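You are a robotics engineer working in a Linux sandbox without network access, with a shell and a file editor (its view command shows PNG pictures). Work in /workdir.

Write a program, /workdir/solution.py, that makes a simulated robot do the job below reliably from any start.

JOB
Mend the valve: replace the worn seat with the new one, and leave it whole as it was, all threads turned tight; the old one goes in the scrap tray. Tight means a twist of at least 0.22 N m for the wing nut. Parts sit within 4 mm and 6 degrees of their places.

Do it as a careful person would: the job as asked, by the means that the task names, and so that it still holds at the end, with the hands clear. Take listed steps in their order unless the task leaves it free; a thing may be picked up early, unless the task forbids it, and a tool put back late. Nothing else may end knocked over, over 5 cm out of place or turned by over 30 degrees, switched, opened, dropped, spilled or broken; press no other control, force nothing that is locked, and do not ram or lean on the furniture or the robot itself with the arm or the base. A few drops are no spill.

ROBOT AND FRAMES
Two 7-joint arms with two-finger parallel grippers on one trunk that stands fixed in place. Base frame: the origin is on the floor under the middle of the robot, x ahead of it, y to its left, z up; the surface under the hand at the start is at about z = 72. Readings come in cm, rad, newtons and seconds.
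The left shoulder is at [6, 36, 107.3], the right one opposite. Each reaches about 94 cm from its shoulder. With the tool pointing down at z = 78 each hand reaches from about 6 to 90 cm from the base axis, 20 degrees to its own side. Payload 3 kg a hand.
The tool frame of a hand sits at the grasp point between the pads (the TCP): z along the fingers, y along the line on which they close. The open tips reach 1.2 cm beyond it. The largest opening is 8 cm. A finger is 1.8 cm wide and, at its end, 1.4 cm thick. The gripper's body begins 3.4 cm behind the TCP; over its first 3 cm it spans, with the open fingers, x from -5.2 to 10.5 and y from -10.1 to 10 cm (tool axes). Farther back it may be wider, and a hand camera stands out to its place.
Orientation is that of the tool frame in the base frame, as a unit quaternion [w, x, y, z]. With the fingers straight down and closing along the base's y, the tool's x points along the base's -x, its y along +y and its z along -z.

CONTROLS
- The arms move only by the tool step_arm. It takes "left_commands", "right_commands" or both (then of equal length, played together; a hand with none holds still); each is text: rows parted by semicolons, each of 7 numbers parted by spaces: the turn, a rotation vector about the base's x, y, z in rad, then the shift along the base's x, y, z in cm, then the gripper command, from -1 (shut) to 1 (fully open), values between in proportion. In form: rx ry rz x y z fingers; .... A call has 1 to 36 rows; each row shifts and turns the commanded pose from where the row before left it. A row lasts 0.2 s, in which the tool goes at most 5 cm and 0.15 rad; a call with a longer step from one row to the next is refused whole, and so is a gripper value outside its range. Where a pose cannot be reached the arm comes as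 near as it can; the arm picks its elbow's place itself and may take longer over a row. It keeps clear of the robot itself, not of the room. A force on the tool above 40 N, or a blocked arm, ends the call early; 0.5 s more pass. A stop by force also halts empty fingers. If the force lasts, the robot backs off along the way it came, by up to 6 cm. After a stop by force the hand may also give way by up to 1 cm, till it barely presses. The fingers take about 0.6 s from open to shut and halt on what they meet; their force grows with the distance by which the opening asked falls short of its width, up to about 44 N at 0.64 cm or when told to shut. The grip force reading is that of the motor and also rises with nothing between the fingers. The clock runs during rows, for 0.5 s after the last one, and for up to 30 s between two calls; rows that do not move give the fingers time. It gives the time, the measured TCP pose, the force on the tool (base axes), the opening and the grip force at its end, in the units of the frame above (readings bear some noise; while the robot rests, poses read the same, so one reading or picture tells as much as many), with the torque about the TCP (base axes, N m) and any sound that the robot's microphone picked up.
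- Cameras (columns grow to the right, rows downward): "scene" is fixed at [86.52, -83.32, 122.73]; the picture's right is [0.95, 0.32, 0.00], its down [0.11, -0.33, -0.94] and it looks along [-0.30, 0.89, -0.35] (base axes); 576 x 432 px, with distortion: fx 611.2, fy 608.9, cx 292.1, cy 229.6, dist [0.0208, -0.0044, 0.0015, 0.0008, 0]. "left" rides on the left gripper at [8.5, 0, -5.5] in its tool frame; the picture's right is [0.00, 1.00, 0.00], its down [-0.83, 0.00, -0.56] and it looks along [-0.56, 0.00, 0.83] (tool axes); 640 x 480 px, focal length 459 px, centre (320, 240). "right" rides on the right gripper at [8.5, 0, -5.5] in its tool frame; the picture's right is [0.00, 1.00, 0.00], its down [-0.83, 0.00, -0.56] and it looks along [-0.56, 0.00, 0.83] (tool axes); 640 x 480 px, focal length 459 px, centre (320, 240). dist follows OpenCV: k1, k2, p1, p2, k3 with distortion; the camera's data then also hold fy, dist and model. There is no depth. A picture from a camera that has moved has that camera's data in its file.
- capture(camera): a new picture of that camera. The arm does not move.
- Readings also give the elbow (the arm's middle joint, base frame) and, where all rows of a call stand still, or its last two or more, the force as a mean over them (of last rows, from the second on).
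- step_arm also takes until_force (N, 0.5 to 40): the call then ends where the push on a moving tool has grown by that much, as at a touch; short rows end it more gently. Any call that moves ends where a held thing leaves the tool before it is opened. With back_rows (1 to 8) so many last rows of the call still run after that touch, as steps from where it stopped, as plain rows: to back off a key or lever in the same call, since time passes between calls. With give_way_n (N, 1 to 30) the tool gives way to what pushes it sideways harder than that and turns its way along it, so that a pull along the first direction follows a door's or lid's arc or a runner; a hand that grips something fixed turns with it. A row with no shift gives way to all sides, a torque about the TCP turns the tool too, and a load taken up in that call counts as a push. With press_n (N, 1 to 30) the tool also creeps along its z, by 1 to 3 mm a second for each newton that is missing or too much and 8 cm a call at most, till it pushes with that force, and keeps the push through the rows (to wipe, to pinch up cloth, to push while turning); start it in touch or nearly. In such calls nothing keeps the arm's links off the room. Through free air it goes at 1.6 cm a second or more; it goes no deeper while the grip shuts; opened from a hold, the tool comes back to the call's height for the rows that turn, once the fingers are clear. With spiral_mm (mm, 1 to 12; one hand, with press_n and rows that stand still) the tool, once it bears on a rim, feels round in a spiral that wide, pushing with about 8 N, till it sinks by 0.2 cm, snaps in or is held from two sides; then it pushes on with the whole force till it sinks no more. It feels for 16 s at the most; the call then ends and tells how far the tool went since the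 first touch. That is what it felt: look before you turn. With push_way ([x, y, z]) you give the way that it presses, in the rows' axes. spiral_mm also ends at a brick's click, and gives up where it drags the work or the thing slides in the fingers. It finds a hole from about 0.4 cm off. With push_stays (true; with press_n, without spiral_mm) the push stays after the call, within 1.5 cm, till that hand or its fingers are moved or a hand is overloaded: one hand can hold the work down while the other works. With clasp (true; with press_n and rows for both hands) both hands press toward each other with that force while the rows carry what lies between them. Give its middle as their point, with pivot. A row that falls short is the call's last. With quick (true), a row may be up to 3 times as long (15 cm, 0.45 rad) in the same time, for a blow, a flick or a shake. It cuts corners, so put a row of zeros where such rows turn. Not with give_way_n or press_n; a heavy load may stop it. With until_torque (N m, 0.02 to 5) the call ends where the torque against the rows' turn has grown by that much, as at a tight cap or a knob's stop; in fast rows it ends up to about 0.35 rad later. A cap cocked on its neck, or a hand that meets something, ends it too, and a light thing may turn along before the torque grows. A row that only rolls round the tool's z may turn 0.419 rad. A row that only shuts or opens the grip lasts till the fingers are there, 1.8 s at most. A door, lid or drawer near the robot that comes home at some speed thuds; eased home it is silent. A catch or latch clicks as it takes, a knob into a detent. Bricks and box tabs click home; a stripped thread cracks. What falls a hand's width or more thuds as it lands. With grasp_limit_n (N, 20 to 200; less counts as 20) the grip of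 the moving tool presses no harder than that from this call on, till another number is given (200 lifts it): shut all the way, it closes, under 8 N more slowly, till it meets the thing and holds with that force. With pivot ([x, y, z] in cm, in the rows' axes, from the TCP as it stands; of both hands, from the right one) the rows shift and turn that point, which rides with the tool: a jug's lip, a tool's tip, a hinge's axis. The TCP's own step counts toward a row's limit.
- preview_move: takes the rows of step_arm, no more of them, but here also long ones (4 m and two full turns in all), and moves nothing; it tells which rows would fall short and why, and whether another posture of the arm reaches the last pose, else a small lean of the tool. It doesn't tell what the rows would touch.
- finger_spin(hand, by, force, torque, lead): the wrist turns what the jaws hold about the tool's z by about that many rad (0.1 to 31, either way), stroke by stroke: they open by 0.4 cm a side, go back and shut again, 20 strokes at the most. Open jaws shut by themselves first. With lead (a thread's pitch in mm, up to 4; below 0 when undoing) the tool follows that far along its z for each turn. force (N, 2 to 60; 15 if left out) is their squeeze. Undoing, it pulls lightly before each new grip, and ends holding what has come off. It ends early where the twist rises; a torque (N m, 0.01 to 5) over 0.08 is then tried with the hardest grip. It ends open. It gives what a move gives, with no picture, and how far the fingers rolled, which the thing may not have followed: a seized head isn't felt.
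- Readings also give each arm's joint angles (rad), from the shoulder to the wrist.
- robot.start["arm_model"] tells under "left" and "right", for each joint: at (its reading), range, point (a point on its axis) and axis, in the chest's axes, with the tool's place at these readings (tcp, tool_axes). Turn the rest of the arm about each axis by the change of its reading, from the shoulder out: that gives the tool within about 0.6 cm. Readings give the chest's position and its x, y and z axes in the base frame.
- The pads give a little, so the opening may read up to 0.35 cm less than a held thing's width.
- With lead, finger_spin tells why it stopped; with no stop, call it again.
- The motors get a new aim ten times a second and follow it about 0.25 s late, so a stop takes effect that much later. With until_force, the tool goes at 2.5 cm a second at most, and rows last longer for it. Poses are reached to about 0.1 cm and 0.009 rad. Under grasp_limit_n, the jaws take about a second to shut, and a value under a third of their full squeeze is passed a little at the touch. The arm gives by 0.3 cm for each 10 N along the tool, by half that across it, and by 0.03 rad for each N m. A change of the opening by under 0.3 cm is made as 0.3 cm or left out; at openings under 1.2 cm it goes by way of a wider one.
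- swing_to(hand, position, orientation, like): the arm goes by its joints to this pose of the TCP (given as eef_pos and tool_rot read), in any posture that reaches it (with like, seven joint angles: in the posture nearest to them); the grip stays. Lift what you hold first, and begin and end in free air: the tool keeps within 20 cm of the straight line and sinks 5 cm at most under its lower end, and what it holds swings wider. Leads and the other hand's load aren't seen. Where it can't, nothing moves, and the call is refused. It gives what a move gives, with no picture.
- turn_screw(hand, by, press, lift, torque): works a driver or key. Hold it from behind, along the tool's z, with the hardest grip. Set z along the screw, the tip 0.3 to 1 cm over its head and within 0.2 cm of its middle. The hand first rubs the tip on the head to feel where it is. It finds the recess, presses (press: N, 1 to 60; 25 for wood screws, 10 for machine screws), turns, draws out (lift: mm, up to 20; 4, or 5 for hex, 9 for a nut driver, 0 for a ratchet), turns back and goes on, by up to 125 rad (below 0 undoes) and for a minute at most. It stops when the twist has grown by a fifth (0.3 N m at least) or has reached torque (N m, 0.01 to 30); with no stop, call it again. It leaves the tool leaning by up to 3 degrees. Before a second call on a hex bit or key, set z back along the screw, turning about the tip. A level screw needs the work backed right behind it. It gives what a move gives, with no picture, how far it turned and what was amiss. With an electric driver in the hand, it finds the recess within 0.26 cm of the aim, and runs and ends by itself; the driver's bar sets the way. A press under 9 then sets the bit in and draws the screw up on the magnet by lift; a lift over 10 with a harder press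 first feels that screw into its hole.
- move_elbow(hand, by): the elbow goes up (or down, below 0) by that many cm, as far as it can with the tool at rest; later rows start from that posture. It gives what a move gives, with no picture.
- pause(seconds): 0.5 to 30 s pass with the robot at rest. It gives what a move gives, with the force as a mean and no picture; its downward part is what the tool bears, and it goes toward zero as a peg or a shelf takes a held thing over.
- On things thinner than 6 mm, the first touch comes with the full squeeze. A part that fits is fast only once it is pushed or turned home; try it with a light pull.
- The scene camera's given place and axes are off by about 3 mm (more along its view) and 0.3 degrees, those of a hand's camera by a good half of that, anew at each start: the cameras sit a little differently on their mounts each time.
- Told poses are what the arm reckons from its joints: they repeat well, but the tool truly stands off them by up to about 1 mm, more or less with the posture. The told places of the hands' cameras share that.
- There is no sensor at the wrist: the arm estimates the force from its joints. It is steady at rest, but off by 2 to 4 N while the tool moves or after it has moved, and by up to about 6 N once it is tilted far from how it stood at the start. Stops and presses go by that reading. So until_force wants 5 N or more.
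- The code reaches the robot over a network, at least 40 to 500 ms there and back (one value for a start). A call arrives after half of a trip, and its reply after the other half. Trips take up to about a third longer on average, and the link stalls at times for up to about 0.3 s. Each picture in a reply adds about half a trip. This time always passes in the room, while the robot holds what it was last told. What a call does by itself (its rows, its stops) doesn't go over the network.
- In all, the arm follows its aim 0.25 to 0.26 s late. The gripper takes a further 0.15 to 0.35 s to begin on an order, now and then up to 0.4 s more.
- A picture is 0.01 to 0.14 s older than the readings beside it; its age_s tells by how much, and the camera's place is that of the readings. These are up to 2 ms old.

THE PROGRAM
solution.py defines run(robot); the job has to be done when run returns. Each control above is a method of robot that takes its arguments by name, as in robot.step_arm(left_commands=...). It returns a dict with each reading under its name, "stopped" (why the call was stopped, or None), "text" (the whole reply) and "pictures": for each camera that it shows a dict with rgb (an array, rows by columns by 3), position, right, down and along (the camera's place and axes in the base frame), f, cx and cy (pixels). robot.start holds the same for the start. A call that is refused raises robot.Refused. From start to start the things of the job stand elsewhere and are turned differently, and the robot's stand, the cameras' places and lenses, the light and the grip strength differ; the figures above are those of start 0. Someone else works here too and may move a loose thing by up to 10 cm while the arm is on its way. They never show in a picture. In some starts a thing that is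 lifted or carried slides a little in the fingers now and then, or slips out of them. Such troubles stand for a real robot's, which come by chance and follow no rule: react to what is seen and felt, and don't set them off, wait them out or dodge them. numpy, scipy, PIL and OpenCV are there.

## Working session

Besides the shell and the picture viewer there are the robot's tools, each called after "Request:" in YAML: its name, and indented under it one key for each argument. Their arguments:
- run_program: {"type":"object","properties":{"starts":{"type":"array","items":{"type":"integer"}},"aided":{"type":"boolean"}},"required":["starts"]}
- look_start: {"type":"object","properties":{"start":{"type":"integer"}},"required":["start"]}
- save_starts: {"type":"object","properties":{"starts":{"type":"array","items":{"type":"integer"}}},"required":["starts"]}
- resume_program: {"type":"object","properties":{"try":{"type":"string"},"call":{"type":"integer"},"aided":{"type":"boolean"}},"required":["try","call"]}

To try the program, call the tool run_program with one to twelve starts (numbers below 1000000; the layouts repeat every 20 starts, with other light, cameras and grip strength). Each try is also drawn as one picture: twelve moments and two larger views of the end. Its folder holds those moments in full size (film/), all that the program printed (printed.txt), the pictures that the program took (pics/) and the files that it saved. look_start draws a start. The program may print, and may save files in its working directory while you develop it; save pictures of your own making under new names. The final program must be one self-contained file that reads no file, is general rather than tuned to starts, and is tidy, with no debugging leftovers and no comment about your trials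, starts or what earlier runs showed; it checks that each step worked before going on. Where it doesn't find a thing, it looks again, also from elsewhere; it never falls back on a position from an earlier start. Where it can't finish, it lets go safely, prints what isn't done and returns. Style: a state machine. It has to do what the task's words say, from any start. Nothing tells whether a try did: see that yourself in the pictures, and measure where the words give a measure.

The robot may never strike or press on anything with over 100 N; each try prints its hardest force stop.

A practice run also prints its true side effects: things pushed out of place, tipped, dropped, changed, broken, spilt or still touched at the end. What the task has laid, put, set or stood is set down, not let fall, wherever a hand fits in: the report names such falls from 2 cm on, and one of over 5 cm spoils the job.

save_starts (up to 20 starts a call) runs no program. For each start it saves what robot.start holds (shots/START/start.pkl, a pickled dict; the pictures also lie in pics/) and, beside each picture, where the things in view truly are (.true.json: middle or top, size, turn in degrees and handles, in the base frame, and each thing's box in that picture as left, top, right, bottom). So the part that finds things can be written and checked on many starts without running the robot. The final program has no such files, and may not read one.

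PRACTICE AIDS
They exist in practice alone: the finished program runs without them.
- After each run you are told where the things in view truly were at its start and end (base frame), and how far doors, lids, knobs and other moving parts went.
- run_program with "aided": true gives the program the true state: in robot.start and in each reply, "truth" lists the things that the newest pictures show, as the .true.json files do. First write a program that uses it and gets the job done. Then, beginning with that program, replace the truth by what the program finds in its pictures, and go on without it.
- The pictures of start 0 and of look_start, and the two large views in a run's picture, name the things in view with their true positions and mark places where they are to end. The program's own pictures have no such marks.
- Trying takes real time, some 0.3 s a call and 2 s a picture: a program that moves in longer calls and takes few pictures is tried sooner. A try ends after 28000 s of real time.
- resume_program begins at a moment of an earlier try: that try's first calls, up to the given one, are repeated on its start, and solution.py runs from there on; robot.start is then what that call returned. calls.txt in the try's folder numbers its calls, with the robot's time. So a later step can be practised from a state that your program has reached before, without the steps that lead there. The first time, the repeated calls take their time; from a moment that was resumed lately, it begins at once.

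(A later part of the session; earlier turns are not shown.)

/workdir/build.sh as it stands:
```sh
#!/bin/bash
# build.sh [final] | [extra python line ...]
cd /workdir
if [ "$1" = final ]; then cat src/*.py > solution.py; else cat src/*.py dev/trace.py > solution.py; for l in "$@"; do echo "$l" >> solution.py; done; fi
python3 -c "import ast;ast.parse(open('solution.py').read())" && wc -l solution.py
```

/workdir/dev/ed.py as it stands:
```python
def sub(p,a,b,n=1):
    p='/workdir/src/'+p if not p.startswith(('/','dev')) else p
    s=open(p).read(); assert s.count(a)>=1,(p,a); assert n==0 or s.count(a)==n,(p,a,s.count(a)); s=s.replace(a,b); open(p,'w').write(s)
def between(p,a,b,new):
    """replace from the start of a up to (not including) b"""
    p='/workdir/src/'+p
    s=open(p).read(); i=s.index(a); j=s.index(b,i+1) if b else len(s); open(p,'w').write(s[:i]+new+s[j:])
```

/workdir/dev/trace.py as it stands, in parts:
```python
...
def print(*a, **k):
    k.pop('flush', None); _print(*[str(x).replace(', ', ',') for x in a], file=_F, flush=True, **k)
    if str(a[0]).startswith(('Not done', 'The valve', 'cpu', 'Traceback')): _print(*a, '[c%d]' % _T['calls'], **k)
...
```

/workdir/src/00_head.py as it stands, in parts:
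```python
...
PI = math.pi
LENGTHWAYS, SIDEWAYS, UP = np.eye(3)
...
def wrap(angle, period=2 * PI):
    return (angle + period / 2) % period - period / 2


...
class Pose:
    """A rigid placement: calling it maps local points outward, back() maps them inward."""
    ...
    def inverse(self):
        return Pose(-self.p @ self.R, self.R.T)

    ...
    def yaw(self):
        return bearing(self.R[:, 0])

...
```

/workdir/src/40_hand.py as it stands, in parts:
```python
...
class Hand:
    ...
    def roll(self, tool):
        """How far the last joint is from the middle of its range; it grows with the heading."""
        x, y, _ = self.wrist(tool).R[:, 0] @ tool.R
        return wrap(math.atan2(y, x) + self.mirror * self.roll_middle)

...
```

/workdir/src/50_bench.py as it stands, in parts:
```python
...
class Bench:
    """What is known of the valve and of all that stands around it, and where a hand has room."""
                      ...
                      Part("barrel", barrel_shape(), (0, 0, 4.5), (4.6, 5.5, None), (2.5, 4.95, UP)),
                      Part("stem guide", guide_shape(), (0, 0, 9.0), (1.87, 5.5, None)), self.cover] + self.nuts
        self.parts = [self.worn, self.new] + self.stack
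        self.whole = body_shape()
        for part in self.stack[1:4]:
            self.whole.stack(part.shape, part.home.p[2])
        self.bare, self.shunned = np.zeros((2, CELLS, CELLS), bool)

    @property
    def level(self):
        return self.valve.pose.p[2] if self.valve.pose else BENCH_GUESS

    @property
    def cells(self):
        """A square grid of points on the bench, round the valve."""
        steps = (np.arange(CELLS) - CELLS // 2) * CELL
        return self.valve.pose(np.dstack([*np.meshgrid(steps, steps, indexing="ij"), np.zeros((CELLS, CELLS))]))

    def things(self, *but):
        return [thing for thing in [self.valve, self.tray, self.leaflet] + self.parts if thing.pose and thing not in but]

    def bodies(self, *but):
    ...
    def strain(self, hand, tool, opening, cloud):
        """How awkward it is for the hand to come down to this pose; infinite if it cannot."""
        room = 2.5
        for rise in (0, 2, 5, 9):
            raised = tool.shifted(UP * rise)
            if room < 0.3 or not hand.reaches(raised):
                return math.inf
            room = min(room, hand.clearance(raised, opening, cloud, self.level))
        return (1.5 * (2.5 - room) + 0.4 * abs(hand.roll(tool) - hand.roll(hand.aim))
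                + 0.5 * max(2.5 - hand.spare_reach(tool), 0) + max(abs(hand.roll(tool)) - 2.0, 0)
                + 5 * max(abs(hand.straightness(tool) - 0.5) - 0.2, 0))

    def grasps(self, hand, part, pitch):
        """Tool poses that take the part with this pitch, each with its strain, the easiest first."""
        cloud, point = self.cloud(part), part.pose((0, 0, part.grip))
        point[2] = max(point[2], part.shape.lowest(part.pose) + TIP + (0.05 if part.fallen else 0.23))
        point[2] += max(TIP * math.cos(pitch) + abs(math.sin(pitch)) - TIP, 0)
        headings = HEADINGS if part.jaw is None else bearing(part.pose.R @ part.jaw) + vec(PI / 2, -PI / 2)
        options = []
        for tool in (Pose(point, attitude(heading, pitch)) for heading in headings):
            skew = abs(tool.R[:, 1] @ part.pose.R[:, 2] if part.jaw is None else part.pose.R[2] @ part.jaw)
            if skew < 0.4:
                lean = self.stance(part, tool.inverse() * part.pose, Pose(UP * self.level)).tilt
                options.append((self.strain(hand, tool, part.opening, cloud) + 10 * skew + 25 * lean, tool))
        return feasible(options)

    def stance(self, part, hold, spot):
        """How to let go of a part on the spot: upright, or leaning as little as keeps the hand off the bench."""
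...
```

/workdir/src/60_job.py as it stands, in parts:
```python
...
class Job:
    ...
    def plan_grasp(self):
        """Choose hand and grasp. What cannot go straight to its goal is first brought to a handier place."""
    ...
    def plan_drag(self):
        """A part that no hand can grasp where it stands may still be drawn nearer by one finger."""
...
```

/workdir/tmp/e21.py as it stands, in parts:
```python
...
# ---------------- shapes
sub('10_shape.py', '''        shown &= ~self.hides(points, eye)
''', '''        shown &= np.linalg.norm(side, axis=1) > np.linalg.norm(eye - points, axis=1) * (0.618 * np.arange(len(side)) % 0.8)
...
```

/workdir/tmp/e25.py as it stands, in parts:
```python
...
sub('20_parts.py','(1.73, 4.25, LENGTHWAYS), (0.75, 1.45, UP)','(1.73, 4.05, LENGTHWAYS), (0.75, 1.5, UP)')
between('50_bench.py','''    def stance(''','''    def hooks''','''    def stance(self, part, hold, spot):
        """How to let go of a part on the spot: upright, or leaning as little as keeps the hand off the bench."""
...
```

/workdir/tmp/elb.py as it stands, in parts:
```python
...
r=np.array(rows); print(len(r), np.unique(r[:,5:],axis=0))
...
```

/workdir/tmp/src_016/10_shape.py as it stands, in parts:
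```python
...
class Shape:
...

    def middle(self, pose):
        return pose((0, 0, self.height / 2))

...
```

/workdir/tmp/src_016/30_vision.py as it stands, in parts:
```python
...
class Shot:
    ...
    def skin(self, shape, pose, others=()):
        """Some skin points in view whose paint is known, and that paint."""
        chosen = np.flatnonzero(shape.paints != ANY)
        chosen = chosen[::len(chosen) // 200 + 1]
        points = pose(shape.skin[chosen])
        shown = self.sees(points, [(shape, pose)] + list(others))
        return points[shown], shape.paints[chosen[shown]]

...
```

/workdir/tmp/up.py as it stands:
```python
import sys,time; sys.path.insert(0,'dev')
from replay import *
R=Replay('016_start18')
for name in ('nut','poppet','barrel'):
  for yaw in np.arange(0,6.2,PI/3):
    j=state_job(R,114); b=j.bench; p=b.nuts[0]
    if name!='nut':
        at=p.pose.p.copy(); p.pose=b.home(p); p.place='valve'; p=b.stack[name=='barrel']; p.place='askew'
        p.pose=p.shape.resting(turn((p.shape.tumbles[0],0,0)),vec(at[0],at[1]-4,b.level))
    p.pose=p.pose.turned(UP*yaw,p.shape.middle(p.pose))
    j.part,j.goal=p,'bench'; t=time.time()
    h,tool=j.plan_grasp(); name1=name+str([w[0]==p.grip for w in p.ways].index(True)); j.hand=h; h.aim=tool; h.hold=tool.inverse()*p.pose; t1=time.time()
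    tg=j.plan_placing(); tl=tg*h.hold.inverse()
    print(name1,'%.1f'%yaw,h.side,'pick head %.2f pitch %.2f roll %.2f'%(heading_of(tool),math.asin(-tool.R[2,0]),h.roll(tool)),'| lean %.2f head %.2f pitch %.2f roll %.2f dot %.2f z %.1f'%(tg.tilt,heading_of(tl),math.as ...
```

```bash
cd /workdir && cat >> tmp/elb.py <<'E'
for left in (0,1):
    m=(r[:,0]<.1)&(r[:,5]==left); print(left,np.polyfit(r[m,2],r[m,1],1),np.std(r[m,1]-np.polyval(np.polyfit(r[m,2],r[m,1],1),r[m,2])))
    k=np.sign(np.polyfit(r[m,2],r[m,1],1)[0])
    for lo,hi in ((0,.1),(.1,.3),(.3,.5),(.5,2)):
        m=(r[:,0]>=lo)&(r[:,0]<hi)&(r[:,5]==left)
        if m.sum(): print(lo,hi,left,m.sum(),['%.2f %.2f'%(np.mean(wrap(k*r[m,c]-r[m,1])),np.abs(wrap(k*r[m,c]-r[m,1])).max()) for c in (2,3,4)])
E
python3 tmp/elb.py | tail -10
```

```text
0.5 2 1 10 [(np.float64(-0.34), np.float64(0.47)), (np.float64(-0.21), np.float64(0.44)), (np.float64(-0.09), np.float64(0.41))]
0 [-0.90359471  0.1643225 ] 0.181367667977442
0 0.1 0 5262 ['-0.20 0.86', '-0.20 0.86', '-0.20 0.86']
0.1 0.3 0 140 ['-0.11 0.79', '-0.10 0.75', '-0.10 0.73']
0.3 0.5 0 28 ['-0.24 0.63', '-0.26 0.50', '-0.29 0.55']
1 [0.91012031 0.32832083] 0.39862036737255313
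0 0.1 1 356 ['-0.27 1.05', '-0.27 1.05', '-0.27 1.05']
0.1 0.3 1 10 ['-0.07 0.50', '-0.09 0.50', '-0.10 0.50']
0.3 0.5 1 20 ['0.57 0.84', '0.43 0.68', '0.23 0.41']
0.5 2 1 10 ['-0.34 0.47', '-0.21 0.44', '-0.09 0.41']
```

```bash
cd /workdir && cat > tmp/e26.py <<'E'
import sys; sys.path.insert(0,'dev')
from ed import *
sub('10_shape.py','''    def middle(self, pose):''','''    @property
    def steady(self):
        """A lean from which it surely rocks back onto its foot."""
        return 0.8 * math.atan2(np.hypot(*self.skin[self.skin[:, 2] < 0.05, :2].T).max(), self.skin[:, 2].mean())

    def middle(self, pose):''')
sub('50_bench.py','''                lean = self.stance(part, tool.inverse() * part.pose, Pose(UP * self.level)).tilt
                options.append((self.strain(hand, tool, part.opening, cloud) + 10 * skew + 25 * lean, tool))''','''                lean = self.stance(part, tool.inverse() * part.pose, Pose(UP * self.level)).tilt
                risk = 10 * skew + 25 * max(lean - part.shape.steady, 0)
                options.append((self.strain(hand, tool, part.opening, cloud) + risk, tool))''')
sub('50_bench.py','''max(abs(hand.roll(tool)) - 2.0, 0)
''','''max(abs(hand.roll(tool)) + PI - tool.tilt - 2.0, 0)
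''')
E
python3 tmp/e26.py; python3 - <<'E'
import sys; sys.path.insert(0,'dev')
from replay import *
print([(p.name,round(p.shape.steady,2)) for p in Bench().parts])
E
python3 tmp/up.py | cut -c1-140; python3 dev/plan.py 1 2>&1 | tail -22 | cut -c1-200
```

```text
[('worn seat', 0.87), ('new seat', 0.87), ('poppet', 0.29), ('barrel', 0.64), ('stem guide', 0.93), ('cover', 1.11), ('first wing nut', 0.56), ('second wing nut', 0.56)]
nut2 0.0 right pick head 0.15 pitch 0.20 roll -1.09 | lean 1.35 head 0.10 pitch -0.00 roll -1.12 dot 0.61 z 1.5 [50.4 -7.5 72.9] 0.2 0.1 s
nut1 1.0 right pick head -0.37 pitch 0.20 roll -1.70 | lean 0.50 head -0.92 pitch -0.88 roll -1.87 dot 0.30 z 2.2 [49.6 -7.4 72.5] 0.2 0.4 s
nut1 2.1 right pick head 0.68 pitch 0.20 roll -0.48 | lean 0.50 head 2.22 pitch -0.88 roll 0.33 dot 0.35 z 2.2 [47.2 -4.7 72.5] 0.2 0.8 s
nut1 3.1 right pick head -1.42 pitch -0.60 roll -2.19 | lean 0.45 head -0.75 pitch 0.53 roll -1.90 dot 0.68 z 2.2 [ 75.3 -31.2  72.4] 0.2 0.
nut1 4.2 right pick head 2.77 pitch 0.20 roll 1.65 | lean 0.50 head 2.75 pitch -0.88 roll 0.63 dot 0.69 z 2.2 [49.5 -6.2 72.5] 0.2 0.4 s
nut1 5.2 left pick head -2.46 pitch 0.20 roll -0.94 | lean 0.50 head -2.84 pitch -0.88 roll -0.65 dot 0.63 z 2.2 [48.7 -5.7 72.5] 0.3 0.4 s
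poppet0 0.0 right pick head 1.57 pitch 0.35 roll 0.75 | lean 0.30 head 2.44 pitch -1.15 roll 0.36 dot 0.36 z 4.7 [46.9 -2.2 72.3] 0.6 0.4 s
poppet0 1.0 right pick head 2.62 pitch 0.35 roll 1.65 | lean 0.30 head 2.44 pitch -1.15 roll 0.37 dot 0.40 z 4.7 [48.2 -4.7 72.3] 0.8 0.5 s
poppet0 2.1 right pick head -2.79 pitch 0.35 roll 2.38 | lean 0.30 head 2.10 pitch -1.12 roll 0.21 dot 0.46 z 4.7 [48.2 -5.7 72.3] 0.8 0.6 s
poppet0 3.1 left pick head -1.57 pitch 0.35 roll -0.07 | lean 0.30 head -2.44 pitch -1.15 roll -0.37 dot 0.26 z 4.7 [46.9 -6.2 72.3] 0.8 0.4
poppet0 4.2 right pick head -0.52 pitch 0.35 roll -1.91 | lean 0.30 head 2.27 pitch -1.15 roll 0.34 dot 0.32 z 4.7 [49.9 -7.8 72.3] 0.8 0.5 
poppet0 5.2 right pick head 0.52 pitch 0.35 roll -0.49 | lean 0.30 head 2.27 pitch -1.15 roll 0.34 dot 0.30 z 4.7 [49.9 -6.9 72.3] 0.8 0.7 s
barrel0 0.0 right pick head 1.57 pitch -0.00 roll 0.51 | lean 0.45 head 2.27 pitch -1.12 roll 0.35 dot 0.29 z 5.4 [49.  -4.1 73.3] 0.7 0.1 s
barrel0 1.0 right pick head -0.52 pitch -0.20 roll -1.52 | lean 0.55 head 1.75 pitch 0.82 roll 0.84 dot 0.67 z 5.5 [45.8 -2.4 73.5] 0.7 0.4 
barrel0 2.1 right pick head 0.52 pitch -0.20 roll -0.61 | lean 0.55 head 1.75 pitch 0.82 roll 0.86 dot 0.67 z 5.5 [45.8 -3.8 73.5] 0.7 0.3 s
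barrel0 3.1 right pick head 1.57 pitch -0.20 roll 0.32 | lean 0.55 head 1.57 pitch 0.82 roll 0.81 dot 0.70 z 5.5 [50.1 -7.6 73.5] 0.5 0.3 s
barrel0 4.2 right pick head -0.52 pitch -0.00 roll -1.66 | lean 0.45 head 2.27 pitch -1.12 roll 0.36 dot 0.32 z 5.4 [50.  -5.8 73.3] 0.6 0.1
barrel0 5.2 right pick head 0.52 pitch -0.00 roll -0.57 | lean 0.45 head 2.27 pitch -1.12 roll 0.35 dot 0.28 z 5.4 [48.9 -3.6 73.3] 0.6 0.1 
0 2s 
1 2s 
2 2s 
3 2s 
4 2s 
5 2s 
6 2s 
Traceback (most recent call last):
  File "/workdir/dev/plan.py", line 47, in <module>
    t=time.time(); o=play(setup(s),verbose=int(sys.argv[1])); print(s,'%.0fs'%(time.time()-t),' '.join(o))
                     ~~~~^^^^^^^^^^^^^^^^^^^^^^^^^^^^^^^^^^^
  File "/workdir/dev/plan.py", line 33, in play
    try: hand,tool=j.plan_grasp()
         ^^^^^^^^^
TypeError: cannot unpack non-iterable NoneType object
```

```bash
cd /workdir && python3 - <<'E'
import sys; sys.path.insert(0,'dev')
from ed import *
sub('50_bench.py','risk = 10 * skew + 25 * max','risk = 10 * skew + 3 * lean + 25 * max')
sub('dev/plan.py','hand,tool=j.plan_grasp()','hand,tool=j.plan_grasp() or j.plan_drag()')
E
python3 dev/plan.py 1 2>&1 | tail -20 | cut -c1-200; cp -r src tmp/src_019; ./build.sh "DROPS=dict(p=0.4, seed=1)"
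```

```text
0 2s 
1 2s 
2 3s 
3 2s 
4 3s 
5 3s 
6 3s 
7 10s new seat>nearer[l p-0.50 c1.6 uv[0, 0]]
8 2s new seat>valve[r p-0.00 c0.5 uv[0, 0]]
9 2s 
10 3s 
11 3s 
12 2s 
13 2s 
14 2s 
15 3s new seat>bench[r p-0.20 c0.6 uv[-13, -10]]
16 3s 
17 2s 
18 2s 
19 3s 
2054 solution.py
```

Request:
run_program:
  starts: [0,1,3,4,5,6,8,9,10,15,18,19]
  aided: true

```text
start 0: the program ran to its end; ended at 1117 s after 511 calls; force stops 0; side effects: none; picture: runs/019_start0/film.png
truly, at the start (base frame, cm): new seat middle [56.4, -5.6, 72.8], turned -79.0 degrees; valve barrel middle [67.1, -14.8, 79.0], turned -45.0 degrees; stem guide middle [67.1, -14.8, 82.0], turned -45.0 degrees; outlet cover middle [67.1, -14.8, 84.9], turned -45.0 degrees; wing nut middle [62.4, -10.1, 84.3], turned -45.0 degrees; wing nut middle [71.8, -19.4, 84.3], turned -45.0 degrees; scrap top [51.5, 7.0, 72.4], turned -64.0 degrees; scrap tray middle [51.5, 7.0, 73.2], turned -64.0 degrees
truly, at the end (base frame, cm): new seat middle [67.2, -14.8, 77.3], turned -94.0 degrees; valve barrel middle [67.1, -14.8, 79.0], turned -52.0 degrees; stem guide middle [67.2, -14.8, 82.0], turned -47.0 degrees; outlet cover middle [67.1, -14.8, 84.9], turned -45.0 degrees; wing nut middle [62.4, -10.1, 84.3], turned 142.0 degrees; wing nut middle [71.8, -19.4, 84.3], turned -49.0 degrees; worn seat middle [51.5, 7.0, 73.2], turned 81.0 degrees; scrap top [51.5, 7.0, 72.4], turned -64.0 degrees
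The valve has its new seat, both nuts are tight, and the worn seat is in the scrap tray. [c510]
cpu 48 s, clock 1117, calls 511, troubles 9 [c511]

start 1: the program ran to its end; ended at 1070 s after 508 calls; force stops 0; side effects: none; picture: runs/019_start1/film.png
truly, at the start (base frame, cm): new seat middle [60.9, 3.9, 72.8], turned -5.0 degrees; valve barrel middle [70.6, -4.2, 79.0], turned -45.0 degrees; stem guide middle [70.6, -4.2, 82.0], turned -45.0 degrees; outlet cover middle [70.6, -4.2, 84.9], turned -45.0 degrees; wing nut middle [66.0, 0.5, 84.3], turned -45.0 degrees; wing nut middle [75.3, -8.8, 84.3], turned -45.0 degrees; scrap tray middle [46.2, 8.4, 73.2], turned -63.0 degrees
truly, at the end (base frame, cm): new seat middle [70.7, -4.1, 77.3], turned -31.0 degrees; valve barrel middle [70.6, -4.1, 79.0], turned -44.0 degrees; stem guide middle [70.7, -4.2, 82.0], turned -46.0 degrees; outlet cover middle [70.6, -4.2, 84.9], turned -45.0 degrees; wing nut middle [66.0, 0.5, 84.3], turned -8.0 degrees; wing nut middle [75.3, -8.8, 84.3], turned -64.0 degrees; worn seat middle [46.2, 9.1, 73.2], turned -39.0 degrees; scrap top [46.4, 8.8, 72.4], turned -63.0 degrees
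The valve has its new seat, both nuts are tight, and the worn seat is in the scrap tray. [c507]
cpu 44 s, clock 1070, calls 508, troubles 9 [c508]

start 3: the program ran to its end; ended at 827 s after 358 calls; force stops 0; side effects: cv barrel on the floor; picture: runs/019_start3/film.png
truly, at the start (base frame, cm): new seat middle [61.5, 6.1, 72.8], turned 32.0 degrees; valve barrel middle [70.6, -4.2, 79.0], turned -45.0 degrees; stem guide middle [70.6, -4.2, 82.0], turned -45.0 degrees; outlet cover middle [70.6, -4.2, 84.9], turned -45.0 degrees; wing nut middle [66.0, 0.5, 84.3], turned -45.0 degrees; wing nut middle [75.3, -8.8, 84.3], turned -45.0 degrees; scrap top [52.7, 14.4, 72.4], turned -25.0 degrees; leaflet middle [80.1, 17.9, 85.3], turned -50.0 degrees; scrap tray middle [52.7, 14.4, 73.2], turned -25.0 degrees
truly, at the end (base frame, cm): new seat middle [70.7, -4.2, 77.3], turned 18.0 degrees; valve poppet middle [70.8, -4.1, 80.5], turned -29.0 degrees; valve barrel middle [68.1, 0.7, 2.5], turned -14.0 degrees; stem guide middle [55.4, -12.6, 73.0], turned -63.0 degrees; outlet cover middle [74.7, -23.1, 74.6], turned 17.0 degrees; wing nut middle [60.8, -14.7, 73.2], turned -1.0 degrees; wing nut middle [65.3, -7.6, 73.2], turned -55.0 degrees; worn seat middle [52.7, 14.4, 73.2], turned -17.0 degrees; scrap top [52.7, 14.4, 72.4], turned -25.0 degrees; scrap tray middle [52.7, 14.4, 73.2], turned -25.0 degrees
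Not done: the barrel was not found again; the barrel is not in its place; the stem guide is not in its place; the cover is not in its place; the first wing nut is not in its place; the second wing nut is not in its place. [c357]
cpu 311 s, clock 826, calls 358, troubles 9 [c358]

start 4: the program ran to its end; ended at 1205 s after 508 calls; force stops 0; side effects: none; picture: runs/019_start4/film.png
truly, at the start (base frame, cm): new seat middle [64.1, -26.7, 72.8], turned 23.0 degrees; valve barrel middle [70.6, -18.3, 79.0], turned -45.0 degrees; stem guide middle [70.6, -18.3, 82.0], turned -45.0 degrees; outlet cover middle [70.6, -18.3, 84.9], turned -45.0 degrees; wing nut middle [66.0, -13.6, 84.3], turned -45.0 degrees; wing nut middle [75.3, -23.0, 84.3], turned -45.0 degrees; scrap top [55.5, -5.6, 72.4], turned -31.0 degrees; scrap tray middle [55.5, -5.6, 73.2], turned -31.0 degrees
truly, at the end (base frame, cm): new seat middle [70.7, -18.3, 77.3], turned -76.0 degrees; valve barrel middle [70.6, -18.3, 79.0], turned -45.0 degrees; stem guide middle [70.7, -18.4, 82.0], turned -47.0 degrees; outlet cover middle [70.6, -18.3, 84.9], turned -45.0 degrees; wing nut middle [66.0, -13.6, 84.3], turned 151.0 degrees; wing nut middle [75.3, -23.0, 84.3], turned -59.0 degrees; worn seat middle [55.5, -5.7, 73.2], turned -31.0 degrees; scrap top [55.5, -5.6, 72.4], turned -31.0 degrees
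The valve has its new seat, both nuts are tight, and the worn seat is in the scrap tray. [c507]
cpu 143 s, clock 1204, calls 508, troubles 6 [c508]

start 5: the program ran to its end; ended at 979 s after 459 calls; force stops 0; side effects: none; picture: runs/019_start5/film.png
truly, at the start (base frame, cm): new seat middle [78.3, -13.6, 72.8], turned -173.0 degrees; valve barrel middle [67.1, -7.7, 79.0], turned -45.0 degrees; stem guide middle [67.1, -7.7, 82.0], turned -45.0 degrees; outlet cover middle [67.1, -7.7, 84.9], turned -45.0 degrees; wing nut middle [62.4, -3.0, 84.3], turned -45.0 degrees; wing nut middle [71.8, -12.4, 84.3], turned -45.0 degrees; leaflet middle [82.0, 12.2, 85.3], turned -49.0 degrees; scrap tray middle [52.8, 4.6, 73.2], turned 102.0 degrees
truly, at the end (base frame, cm): valve barrel middle [67.0, -7.7, 79.0], turned -45.0 degrees; stem guide middle [67.0, -7.7, 82.0], turned -47.0 degrees; outlet cover middle [67.0, -7.7, 84.9], turned -45.0 degrees; wing nut middle [62.4, -3.0, 84.3], turned 148.0 degrees; wing nut middle [71.8, -12.4, 84.3], turned 135.0 degrees; worn seat middle [52.4, 4.6, 73.2], turned 22.0 degrees
The valve has its new seat, both nuts are tight, and the worn seat is in the scrap tray. [c458]
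cpu 88 s, clock 979, calls 459, troubles 10 [c459]

start 6: the program ran to its end; ended at 413 s after 170 calls; force stops 0; side effects: cv barrel on the floor; picture: runs/019_start6/film.png
truly, at the start (base frame, cm): new seat middle [72.3, 6.4, 72.8], turned -169.0 degrees; valve barrel middle [70.6, -4.2, 79.0], turned -45.0 degrees; stem guide middle [70.6, -4.2, 82.0], turned -45.0 degrees; outlet cover middle [70.6, -4.2, 84.9], turned -45.0 degrees; wing nut middle [66.0, 0.5, 84.3], turned -45.0 degrees; wing nut middle [75.3, -8.8, 84.3], turned -45.0 degrees; scrap top [53.9, 0.3, 72.4], turned -83.0 degrees; scrap tray middle [53.9, 0.3, 73.2], turned -83.0 degrees
truly, at the end (base frame, cm): new seat middle [72.3, 6.4, 72.8], turned -169.0 degrees; valve poppet middle [70.6, -4.2, 80.5], turned -45.0 degrees; valve barrel middle [-108.9, -60.2, 2.8], turned 28.0 degrees; stem guide middle [64.1, 14.0, 73.0], turned -36.0 degrees; outlet cover middle [80.9, -20.2, 74.6], turned 44.0 degrees; wing nut middle [67.1, -21.3, 73.2], turned -81.0 degrees; wing nut middle [62.5, -14.0, 73.2], turned -85.0 degrees; worn seat middle [70.6, -4.2, 77.3], turned -45.0 degrees; scrap top [53.9, 0.3, 72.4], turned -83.0 degrees
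Not done: the barrel was not found again; the new seat is not in its place; the barrel is not in its place; the stem guide is not in its place; the cover is not in its place; the first wing nut is not in its place; the second wing nut is not in its place; the worn seat is not in the scrap tray. [c169]
cpu 17 s, clock 413, calls 170, troubles 1 [c170]

start 8: the program ran to its end; ended at 1012 s after 479 calls; force stops 0; side effects: none; picture: runs/019_start8/film.png
truly, at the start (base frame, cm): new seat middle [70.7, -21.2, 72.8], turned -151.0 degrees; valve barrel middle [63.6, -11.2, 79.0], turned -45.0 degrees; stem guide middle [63.6, -11.2, 82.0], turned -45.0 degrees; outlet cover middle [63.6, -11.2, 84.9], turned -45.0 degrees; wing nut middle [58.9, -6.6, 84.3], turned -45.0 degrees; wing nut middle [68.2, -15.9, 84.3], turned -45.0 degrees; scrap top [48.7, -2.5, 72.4], turned -46.0 degrees; leaflet middle [82.0, 8.5, 85.3], turned -40.0 degrees
truly, at the end (base frame, cm): valve barrel middle [63.6, -11.2, 79.0], turned -44.0 degrees; stem guide middle [63.5, -11.2, 82.0], turned -44.0 degrees; outlet cover middle [63.6, -11.2, 84.9], turned -45.0 degrees; wing nut middle [57.1, -13.3, 73.2], turned 4.0 degrees; wing nut middle [78.0, -29.2, 73.2], turned -14.0 degrees; worn seat middle [48.8, -2.4, 73.2], turned -118.0 degrees; scrap top [48.7, -2.5, 72.4], turned -46.0 degrees
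Not done: again and again, no hand can get at the first wing nut; the first wing nut is not in its place; the second wing nut is not in its place. [c478]
cpu 274 s, clock 1012, calls 479, troubles 16 [c479]

start 9: the program ran to its end; ended at 515 s after 179 calls; force stops 0; side effects: none; picture: runs/019_start9/film.png
truly, at the start (base frame, cm): new seat middle [53.3, 49.3, 72.8], turned 66.0 degrees; valve barrel middle [62.9, 42.0, 79.0], turned 0.0 degrees; stem guide middle [62.9, 42.0, 82.0], turned 0.0 degrees; outlet cover middle [62.9, 42.0, 84.9], turned 0.0 degrees; wing nut middle [56.3, 42.0, 84.3], turned 0.0 degrees; wing nut middle [69.5, 42.0, 84.3], turned 0.0 degrees; scrap top [45.6, 29.6, 72.4], turned -34.0 degrees; leaflet middle [59.5, 69.2, 85.3], turned -3.0 degrees; scrap tray middle [45.6, 29.6, 73.2], turned -34.0 degrees
truly, at the end (base frame, cm): new seat middle [53.3, 49.3, 72.8], turned 66.0 degrees; valve poppet middle [62.9, 42.0, 80.5], turned 0.0 degrees; valve barrel middle [62.8, 42.0, 79.0], turned 0.0 degrees; stem guide middle [62.8, 42.1, 82.0], turned 0.0 degrees; outlet cover middle [69.2, 34.5, 78.7], turned -88.0 degrees; wing nut middle [68.0, 24.4, 73.2], turned 55.0 degrees; wing nut middle [60.4, 25.9, 73.2], turned 53.0 degrees; scrap top [45.6, 29.6, 72.4], turned -34.0 degrees; scrap tray middle [45.6, 29.6, 73.2], turned -34.0 degrees
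Not done: again and again, no hand can get at the cover; the new seat is not in its place; the cover is not in its place; the first wing nut is not in its place; the second wing nut is not in its place; the worn seat is not in the scrap tray. [c178]
cpu 170 s, clock 515, calls 179, troubles 8 [c179]

start 10: the program ran to its end; ended at 1422 s after 572 calls; force stops 5, the hardest at 52 N; side effects: cv worn was dropped, not set down; picture: runs/019_start10/film.png
truly, at the start (base frame, cm): new seat middle [70.3, -23.0, 72.8], turned 147.0 degrees; valve barrel middle [70.6, -4.2, 79.0], turned -45.0 degrees; stem guide middle [70.6, -4.2, 82.0], turned -45.0 degrees; outlet cover middle [70.6, -4.2, 84.9], turned -45.0 degrees; wing nut middle [66.0, 0.5, 84.3], turned -45.0 degrees; wing nut middle [75.3, -8.8, 84.3], turned -45.0 degrees; scrap top [56.6, 4.9, 72.4], turned -175.0 degrees; leaflet middle [84.6, 15.3, 85.3], turned -45.0 degrees; scrap tray middle [56.6, 4.9, 73.2], turned -175.0 degrees
truly, at the end (base frame, cm): valve barrel middle [70.6, -4.2, 79.0], turned -45.0 degrees; stem guide middle [70.7, -4.2, 82.0], turned -46.0 degrees; outlet cover middle [70.6, -4.2, 84.9], turned -45.0 degrees; wing nut middle [66.0, 0.5, 84.3], turned -27.0 degrees; wing nut middle [75.3, -8.8, 84.3], turned 125.0 degrees; worn seat middle [55.8, 5.2, 73.2], turned -77.0 degrees; scrap top [56.6, 4.9, 72.4], turned -175.0 degrees
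The valve has its new seat, both nuts are tight, and the worn seat is in the scrap tray. [c571]
cpu 251 s, clock 1421, calls 572, troubles 13 [c572]

start 15: the program ran to its end; ended at 1102 s after 452 calls; force stops 0; side effects: none; picture: runs/019_start15/film.png
truly, at the start (base frame, cm): new seat middle [75.0, -15.4, 72.8], turned -28.0 degrees; valve barrel middle [67.1, -7.7, 79.0], turned -45.0 degrees; stem guide middle [67.1, -7.7, 82.0], turned -45.0 degrees; outlet cover middle [67.1, -7.7, 84.9], turned -45.0 degrees; wing nut middle [62.4, -3.0, 84.3], turned -45.0 degrees; wing nut middle [71.8, -12.4, 84.3], turned -45.0 degrees; scrap top [51.4, -0.3, 72.4], turned -44.0 degrees
truly, at the end (base frame, cm): valve barrel middle [67.1, -7.7, 79.0], turned -56.0 degrees; stem guide middle [67.1, -7.7, 82.0], turned -43.0 degrees; outlet cover middle [67.1, -7.7, 84.9], turned -45.0 degrees; wing nut middle [63.0, -15.3, 73.2], turned 7.0 degrees; wing nut middle [72.2, -26.7, 73.2], turned -34.0 degrees; worn seat middle [51.4, -0.2, 73.2], turned -44.0 degrees; scrap top [51.4, -0.3, 72.4], turned -44.0 degrees
Not done: again and again, no hand can get at the first wing nut; the first wing nut is not in its place; the second wing nut is not in its place. [c451]
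cpu 458 s, clock 1102, calls 452, troubles 12 [c452]

start 18: the program ran to its end; ended at 617 s after 278 calls; force stops 0; side effects: none; picture: runs/019_start18/film.png
truly, at the start (base frame, cm): new seat middle [79.0, -18.5, 72.8], turned -109.0 degrees; valve barrel middle [70.6, -4.2, 79.0], turned -45.0 degrees; stem guide middle [70.6, -4.2, 82.0], turned -45.0 degrees; outlet cover middle [70.6, -4.2, 84.9], turned -45.0 degrees; wing nut middle [66.0, 0.5, 84.3], turned -45.0 degrees; wing nut middle [75.3, -8.8, 84.3], turned -45.0 degrees; scrap top [57.3, 11.4, 72.4], turned -80.0 degrees; leaflet middle [84.7, 17.7, 85.3], turned -32.0 degrees; scrap tray middle [57.3, 11.4, 73.2], turned -80.0 degrees
truly, at the end (base frame, cm): new seat middle [79.0, -18.5, 72.8], turned -109.0 degrees; valve poppet middle [63.0, -6.0, 73.5], turned -22.0 degrees; valve barrel middle [81.0, -30.7, 74.5], turned -66.0 degrees; stem guide middle [45.9, -12.6, 73.0], turned 16.0 degrees; outlet cover middle [43.8, -2.0, 74.6], turned 45.0 degrees; wing nut middle [63.9, -28.5, 73.2], turned -48.0 degrees; wing nut middle [40.6, 5.4, 73.2], turned -86.0 degrees; worn seat middle [70.7, -4.1, 77.3], turned -45.0 degrees; scrap top [57.3, 11.4, 72.4], turned -80.0 degrees
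Not done: again and again, no hand can get at the poppet; the new seat is not in its place; the poppet is not in its place; the barrel is not in its place; the stem guide is not in its place; the cover is not in its place; the first wing nut is not in its place; the second wing nut is not in its place; the worn seat is not in the scrap tray. [c277]
cpu 95 s, clock 617, calls 278, troubles 9 [c278]

start 19: the program ran to its end; ended at 773 s after 343 calls; force stops 0; side effects: none; picture: runs/019_start19/film.png
truly, at the start (base frame, cm): new seat middle [78.9, -22.0, 72.8], turned 146.0 degrees; valve barrel middle [70.6, -11.2, 79.0], turned -45.0 degrees; stem guide middle [70.6, -11.2, 82.0], turned -45.0 degrees; outlet cover middle [70.6, -11.2, 84.9], turned -45.0 degrees; wing nut middle [66.0, -6.6, 84.3], turned -45.0 degrees; wing nut middle [75.3, -15.9, 84.3], turned -45.0 degrees; leaflet middle [84.1, 9.9, 85.3], turned -45.0 degrees; test cube middle [84.4, -53.2, 74.5], turned -48.0 degrees
truly, at the end (base frame, cm): new seat middle [70.7, -11.3, 77.3], turned 132.0 degrees; valve poppet middle [67.4, -1.5, 73.5], turned 23.0 degrees; valve barrel middle [61.8, -29.2, 74.5], turned -55.0 degrees; stem guide middle [51.3, -10.2, 73.0], turned -45.0 degrees; outlet cover middle [79.9, -34.5, 74.6], turned -45.0 degrees; wing nut middle [54.5, -17.7, 73.2], turned -3.0 degrees; wing nut middle [61.8, -22.9, 73.2], turned 6.0 degrees; worn seat middle [53.6, 4.3, 73.2], turned 26.0 degrees
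Not done: again and again, no hand can get at the poppet; the poppet is not in its place; the barrel is not in its place; the stem guide is not in its place; the cover is not in its place; the first wing nut is not in its place; the second wing nut is not in its place. [c342]
cpu 175 s, clock 773, calls 343, troubles 11 [c343]
```

```bash
cd /workdir; cat > dev/slips.sh <<'E'
for d in runs/$1; do echo "--- $d"; grep "Made slip\|Found\|Trouble\|make_room" $d/trace.txt | grep -v "slipped out" | sed 's/\[([^;]*$//; s/ yaw[-0-9]*//; s/\[[0-9.,-]*\] tilt/tilt/; s/ cpu\([0-9]*\) .*/ cpu\1/; s/wing //; s/Made slip:/SLIP/; s/Found:/  F/;s/Trouble:/  T/' | uniq -c | cut -c6-110 | awk '{k=$0; if (c[k]++<2) print}'; done
E
bash dev/slips.sh '019_start*' | awk '{printf "%s%s", ($2=="SLIP"||$1!~/^[0-9]/)?"\n":" |", $0}' | sed 's/ 1  */ /g; s/  */ /g' | cut -c1-420
```

```text
--- runs/019_start0
 SLIP cover to bench at row 0 of 14,foot [-0.0,0.0,14.4] | F cover valve tilt0.1 uvz[-0.2,0.0,10.3] cpu4
 SLIP stem guide to bench at row 9 of 14,foot [-19.0,-11.5,14.5] | F stem guide bench tilt0.0 uvz[-21.2,-11.5,-0.0] cpu0
 SLIP poppet to bench at row 8 of 15,foot [15.6,-11.1,9.4] | F poppet askew tilt0.1 uvz[15.8,-11.2,0.8] cpu0
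 SLIP worn seat to tray at row 6 of 18,foot [-7.2,1.2,13.9] | F worn seat bench tilt0.0 uvz[-18.5,11.8,0.0] cpu1 | T the worn seat has shifted in the fingers.
 SLIP poppet to valve at row 9 of 14,foot [-1.1,-5.9,12.3] | F poppet askew tilt103.2 uvz[-1.7,-7.6,2.0] cpu20 | == c270 t587 make_room poppet bench | T the poppet does not show where it was put. | F poppet bench tilt0.0 uvz[24.7,-17.9,-0.0] cpu0
 SLIP barrel to valve at row 4 of 15,foot [9.4,-18.9,13.0] | F barrel bench tilt0.0 uvz[9.7,-18.5,-0.0] cpu0
 SLIP cover to valve at row of 16,foot [18.5,-6.9,8.5] | F cover bench tilt0.0 uvz[18.7,-6.9,-0.0] cpu1
--- runs/019_start1
 SLIP first nut to bench at row 5 of 12,foot [-5.9,-10.7,14.8] | F first nut bench tilt0.0 uvz[-5.9,-10.3,-0.0] cpu21
 SLIP stem guide to bench at row 4 of 13,foot [-1.7,-8.2,13.0] | F stem guide bench tilt0.0 uvz[-2.3,-10.4,-0.0] cpu0
 SLIP poppet to bench at row 3 of 8,foot [6.2,-8.8,7.4] | F poppet bench tilt0.0 uvz[7.1,-9.9,-0.0] cpu0
 SLIP worn seat to tray at row 2 of 17,foot [-0.0,0.0,13.9] | F worn seat askew tilt6.2 uvz[-2.0,-1.2,4.7] cpu2
 SLIP new seat to valve at row 2 of 12,foot [-12.6,-1.2,11.5] | F new seat bench tilt0.0 uvz[-12.9,-1.2,0.0] cpu0
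 SLIP barrel to valve at row 5 of 15,foot [-11.4,-15.3,13.0] | F barrel bench tilt0.0 uvz[-10.0,-14.0,-0.0] cpu0
 SLIP stem guide to valve at row 6 of 12,foot [-1.6,-7.8,16.0] | F stem guide bench tilt0.0 uvz[-1.3,-6.8,-0.0] cpu0
 SLIP cover to valve at row 4 of 20,foot [18.6,-4.0,17.3] | F cover bench tilt0.0 uvz[18.2,-3.9,-0.0] cpu1
 SLIP first nut to valve at row 0 of 37,foot [-5.4,-16.0,5.2] | F first nut bench tilt0.0 uvz[-5.6,-16.0,-0.0] cpu0
--- runs/019_start10
 SLIP second nut to bench at row 0 of 13,foot [6.7,0.2,16.2] | F second nut askew tilt0.0 uvz[6.7,0.1,11.8] cpu144 | 6 T the second nut would not turn.
 SLIP first nut to bench at row 6 of 11,foot [-7.0,-14.5,14.8] | F first nut bench tilt0.0 uvz[-6.5,-15.9,-0.0] cpu1
 SLIP worn seat to tray at row 9 of 13,foot [-16.5,-3.8,13.9] | F worn seat tray tilt0.4 uvz[-17.1,-3.9,0.3] cpu3
 SLIP stem guide to valve at row of 14,foot [17.0,-3.9,7.9] | F stem guide bench tilt0.0 uvz[17.0,-4.0,-0.0] cpu0
 SLIP cover to valve at row 8 of 20,foot [19.6,-8.6,17.3] | F cover bench tilt0.0 uvz[17.2,-7.7,-0.0] cpu1
 SLIP first nut to valve at row 0 of 34,foot [-6.5,-15.8,5.2] | F first nut bench tilt0.0 uvz[-7.1,-16.4,-0.0] cpu44
 SLIP second nut to valve at row 5 of 34,foot [0.5,-16.0,18.9] | F second nut bench tilt0.0 uvz[0.4,-15.9,-0.0] cpu40
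--- runs/019_start15
 SLIP first nut to bench at row 5 of 15,foot [1.4,-7.2,17.8] | F first nut bench tilt0.0 uvz[2.4,-8.3,0.0] cpu47
 SLIP stem guide to bench at row 0 of 13,foot [0.0,0.0,14.6] | F stem guide valve tilt0.3 uvz[-0.1,-0.1,9.0] cpu1
 SLIP poppet to bench at row 4 of 5,foot [-7.0,11.0,7.0] | F poppet bench tilt0.0 uvz[-6.5,10.0,-0.0] cpu0
 SLIP poppet to valve at row 2 of 11,foot [-6.5,10.0,9.9] | F poppet bench tilt0.0 uvz[-6.6,10.0,-0.0] cpu0
 SLIP barrel to valve at row 8 of 14,foot [-3.6,-8.2,13.0] | F barrel bench tilt0.0 uvz[-3.7,-8.4,0.0] cpu0 | == c342 t730 make_room first nut valve | == c356 t756 make_room first nut valve | T no hand can get at the first nut. | F first nut bench tilt0.0 uvz[2.4,-8.3,0.0] cpu71 | == c373 t825 make_room first nut valve | T no hand can get at the first nut. | F first nut bench tilt0.0 uvz[2.4,-8.3,0.0] cpu94 | == c396
--- runs/019_start18
 SLIP stem guide to bench at row 7 of 11,foot [8.0,-13.0,13.0] | F stem guide bench tilt0.0 uvz[8.3,-14.0,-0.0] cpu1
 SLIP poppet to bench at row 3 of 7,foot [-2.3,-11.7,7.4] | F poppet askew tilt95.2 uvz[-3.0,-9.7,1.8] cpu14 | == c176 t395 make_room poppet bench | == c190 t420 make_room poppet bench | == c204 t445 make_room poppet bench | == c218 t470 make_room poppet bench | == c232 t493 make_room poppet bench | T no hand can get at the poppet. | F poppet askew tilt96.4 uvz[-2.9,-9.6,1.8] cpu11 | == c239 t503 make_room poppet ben
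--- runs/019_start19
 SLIP poppet to valve at row 3 of 12,foot [-10.0,9.5,12.3] | F poppet askew tilt102.8 uvz[-22.0,8.9,1.9] cpu27 | T the fingers met something over the poppet. | F poppet askew tilt102.8 uvz[-22.3,9.0,1.9] cpu18 | T the fingers met something over the poppet. | F poppet askew tilt102.0 uvz[-22.2,9.1,1.9] cpu18 | T the poppet does not show where it was put. | F poppet askew tilt95.8 uvz[-12.2,5.3,1.8] cpu14 | == c293 t63
--- runs/019_start3
 SLIP second nut to bench at row 2 of 20,foot [6.2,-1.1,16.3] | F second nut askew tilt0.6 uvz[5.9,-1.1,11.1] cpu147 | F second nut askew tilt90.3 uvz[7.1,-6.2,0.8] cpu87 | F second nut bench tilt0.0 uvz[-1.4,-6.2,-0.0] cpu28 | F cover bench tilt0.0 uvz[16.2,-10.5,0.0] cpu1
 SLIP stem guide to bench at row 5 of 11,foot [-5.7,-9.7,13.0] | F stem guide bench tilt0.0 uvz[-6.4,-10.6,-0.0] cpu0
 SLIP barrel to bench at row 8 of 15,foot [-10.9,-13.1,13.1] | F barrel bench tilt0.0 uvz[-12.6,-15.3,-0.0] cpu0
 SLIP poppet to bench at row 6 of 17,foot [-9.4,-5.8,13.9] | F poppet bench tilt0.0 uvz[-9.3,-5.6,-0.0] cpu0
 SLIP worn seat to tray at row 7 of 16,foot [-11.5,0.2,13.9] | F worn seat askew tilt0.7 uvz[-13.8,-0.2,1.6] cpu10
 SLIP barrel to valve at row 9 of 14,foot [-3.6,-4.4,13.0] | F barrel NOWHERE None uvz cpu25
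--- runs/019_start4
 SLIP second nut to bench at row 5 of 10,foot [17.0,-1.0,14.7] | F second nut bench tilt0.0 uvz[18.0,-1.1,-0.0] cpu52
 SLIP new seat to valve at row 8 of 11,foot [0.0,-0.0,11.5] | F new seat bench tilt0.0 uvz[-6.0,8.1,0.0] cpu0 | F new seat bench tilt0.0 uvz[-5.8,7.9,0.0] cpu0 | F new seat bench tilt0.0 uvz[-4.5,7.7,0.0] cpu0
 SLIP poppet to valve at row 4 of 14,foot [-4.0,-20.6,12.3] | F poppet bench tilt0.0 uvz[-4.0,-20.7,0.0] cpu0
 SLIP barrel to valve at row 2 of 17,foot [-26.4,12.5,11.5] | F barrel bench tilt0.0 uvz[-26.6,12.9,0.0] cpu0
 SLIP stem guide to valve at row of 17,foot [-18.9,-17.5,7.9] | F stem guide bench tilt0.0 uvz[-18.9,-18.1,0.0] cpu0
 SLIP second nut to valve at row 3 of 13,foot [18.0,-1.1,13.5] | F second nut bench tilt0.0 uvz[18.0,-0.8,-0.0] cpu62
--- runs/019_start5
 SLIP second nut to bench at row 4 of 13,foot [2.8,-7.3,16.3] | F second nut bench tilt0.0 uvz[1.7,-9.3,-0.0] cpu21
 SLIP cover to bench at row 5 of 13,foot [6.3,-9.2,14.3] | F cover bench tilt0.0 uvz[6.8,-12.0,-0.0] cpu1
 SLIP stem guide to bench at row 9 of 14,foot [21.5,-2.5,14.4] | F stem guide bench tilt0.0 uvz[22.7,-2.8,0.0] cpu1
 SLIP poppet to bench at row 7 of 8,foot [-16.0,-17.5,7.0] | F poppet bench tilt0.0 uvz[-15.5,-17.3,-0.0] cpu0
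 SLIP stem guide to valve at row 3 of 16,foot [22.6,-2.8,13.3] | F stem guide bench tilt0.0 uvz[22.7,-2.7,0.0] cpu0 | T the first nut has shifted in the fingers. | == c339 t700 make_room second nut valve | T no hand can get at the second nut. | F second nut askew tilt85.1 uvz[-2.2,-12.6,0.6] cpu30 | T the second nut has shifted in the fingers. | T the second nut does not show where it was put. | F second nut askew ti
--- runs/019_start6
 SLIP barrel to bench at row 9 of 14,foot [-5.5,-19.0,13.1] | F barrel NOWHERE None uvz cpu10
--- runs/019_start8
 SLIP first nut to bench at row of 8,foot [-4.1,-4.3,12.8] | F first nut bench tilt0.0 uvz[-3.1,-6.1,-0.0] cpu1
 SLIP poppet to bench at row 7 of 16,foot [-12.8,-10.3,10.9] | F poppet bench tilt0.0 uvz[-15.8,-12.6,-0.0] cpu0
 SLIP worn seat to tray at row 5 of 13,foot [-5.6,-1.4,13.9] | F worn seat bench tilt0.0 uvz[3.1,-7.3,-0.0] cpu1
 SLIP new seat to valve at row 9 of 13,foot [2.0,-0.3,14.5] | F new seat askew tilt0.4 uvz[2.2,-2.9,4.5] cpu1 | F poppet askew tilt108.9 uvz[-16.4,-13.7,2.1] cpu9 | == c261 t524 make_room poppet bench | T the fingers did not get the poppet. | T the right hand did not get through (out of reach). | F poppet askew tilt102.9 uvz[-16.5,-13.7,2.0] cpu9 | T the poppet does not show where it was put. | F poppet bench tilt0.0
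 SLIP stem guide to valve at row 9 of 20,foot [-17.6,6.4,16.0] | F stem guide bench tilt0.0 uvz[-15.0,5.2,0.0] cpu0 | == c395 t774 make_room first nut valve | == c409 t799 make_room first nut valve | T no hand can get at the first nut. | F first nut bench tilt0.0 uvz[-3.1,-6.1,-0.0] cpu113 | == c432 t889 make_room first nut valve | T no hand can get at the first nut. | F first nut bench tilt0.0 uvz[-3.1,-6.1,-0.0] cp
--- runs/019_start9
 SLIP cover to bench at row 6 of 36,foot [3.1,-0.1,14.3] | F cover askew tilt11.6 uvz[5.2,20.0,0.5] cpu54 | == c145 t372 make_room cover bench | T no hand can get at the cover. | F cover askew tilt18.1 uvz[6.2,19.9,-0.7] cpu37 | == c152 t381 make_room cover bench | T no hand can get at the cover. | F cover askew tilt19.8 uvz[8.5,19.9,-0.0] cpu32 | == c157 t417 make_room cover bench | F cover askew tilt0.1 uvz[5.7,20.
```

```bash
cd /workdir && for f in runs/0{0,1}*/trace.txt runs/0{0,1}*/printed.txt; do [ -f $f ] && awk -v f=$f '/Made slip/{m=1} /slipped out/{if(!m) print f, $0; m=0}' $f; done | sed 's/Trouble: the//; s/slipped out.*//; s/runs.//; s/\/.*txt//' | sort -u | awk '{k=$1; $1=""; a[k]=a[k] $0 ","} END{for(k in a) print k, a[k]}' | sort; grep -n -A28 "Found: second wing nut askew" runs/019_start10/trace.txt | head -42 | cut -c1-210
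```

```text
012_start0  barrel,
013_start0  cover,
015_start10  cover, stem guide,
015_start13  second wing nut,
015_start3  poppet, second wing nut, stem guide,
015_start8  stem guide,
016_start18  first wing nut,
018_start18  first wing nut,
019_start3  cover, second wing nut,
019_start5  second wing nut,
019_start8  poppet,
104:Found: second wing nut askew [75.31,-8.76,83.88] yaw1 tilt0.0 uvz[6.7,0.1,11.8] cpu144 [75.3,-8.8,85.2] [([66.0,0.5,84.3],-45.0,0),([75.3,-8.8,85.1],1.0,0)]
105-    seek score 0.00
106-== c84 t278 choose second wing nut bench
107-== c84 t278 locate second wing nut bench
108-      c85 t284 r n24  p[75.38,-8.82,92.3] err[0.07,-0.06,-0.03] roll-1.14 w3.10 F[0,0,1] M0.12
109-    sight c86 second wing nut 0.73 [75.3,-8.77,83.83] yaw1 tilt0.0 d[-0.02,-0.0,-0.06] [([66.0,0.5,84.3],-45.0,0),([75.3,-8.8,85.1],1.0,0)]
110-      c87 t286 r n1  p[75.38,-8.82,92.31] err[0.07,-0.06,-0.02] roll-1.13 w3.10 F[1,-1,0] M0.11
111-== c87 t286 grasp second wing nut bench
112-      c88 t290 r n15 f8 p[75.36,-8.75,85.28] err[0.05,0.01,-0.05] roll-1.13 w3.10 F[-1,-1,1] M0.05
113-      c89 t291 r n2  p[75.36,-8.76,85.29] err[0.05,0.0,-0.04] roll-1.13 w1.70 F[-1,-1,1] M0.05
114-== c89 t291 unscrew second wing nut bench
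115-      ! 90 ['stopped in row 6 (right hand): the force on the tool passed its limit at 42 N (the readings are from after the stop); the commanded pose is now the measured one']
116-      c90 t294 r n8  p[75.11,-10.57,85.18] err[0.0,0.0,0.0] roll0.47 w0.00 F[4,-6,2] M-0.14 STOP
117-Trouble: the second wing nut would not turn.
118-== c90 t294 back_off second wing nut bench
119-      c91 t296 r n2  p[75.11,-10.58,85.17] err[0.0,-0.01,-0.01] roll0.48 w3.10 F[2,0,2] M-0.10
120-      c92 t297 r n5 f15 p[75.05,-10.43,87.21] err[-0.06,0.14,0.03] roll0.46 w3.10 F[1,-1,0] M-0.12
121-      c93 t299 r n2  p[75.05,-10.39,92.15] err[-0.06,0.18,-0.03] roll0.46 w3.10 F[1,-1,0] M-0.08
122-== c93 t299 choose second wing nut bench
123-== c93 t299 locate second wing nut bench
124-      c94 t300 r n1  p[75.33,-8.69,92.41] err[0.02,0.07,0.04] roll0.45 w3.10 F[1,-2,2] M-0.03
125-    sight c95 second wing nut 0.58 [75.21,-8.78,83.88] yaw176 tilt0.0 d[-0.1,-0.01,-0.04] [([66.0,0.5,84.3],-45.0,0),([75.3,-8.8,85.1],-3.0,0)]
126-== c95 t300 choose second wing nut bench
127-== c95 t300 locate second wing nut bench
128-      c96 t304 r n12  p[75.28,-8.63,92.38] err[-0.03,0.13,0.01] roll-1.23 w3.10 F[0,1,0] M0.06
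129-    sight c97 second wing nut 0.74 [75.3,-8.78,83.86] yaw176 tilt0.0 d[-0.02,-0.02,-0.06] [([66.0,0.5,84.3],-45.0,0),([75.3,-8.8,85.1],-3.0,0)]
130-      c98 t305 r n1  p[75.33,-8.77,92.37] err[0.02,-0.01,0.0] roll-1.23 w3.10 F[0,2,0] M0.08
131-== c98 t305 grasp second wing nut bench
132-      c99 t309 r n15 f8 p[75.32,-8.72,85.36] err[0.01,0.04,-0.01] roll-1.23 w3.10 F[0,0,1] M0.13
```

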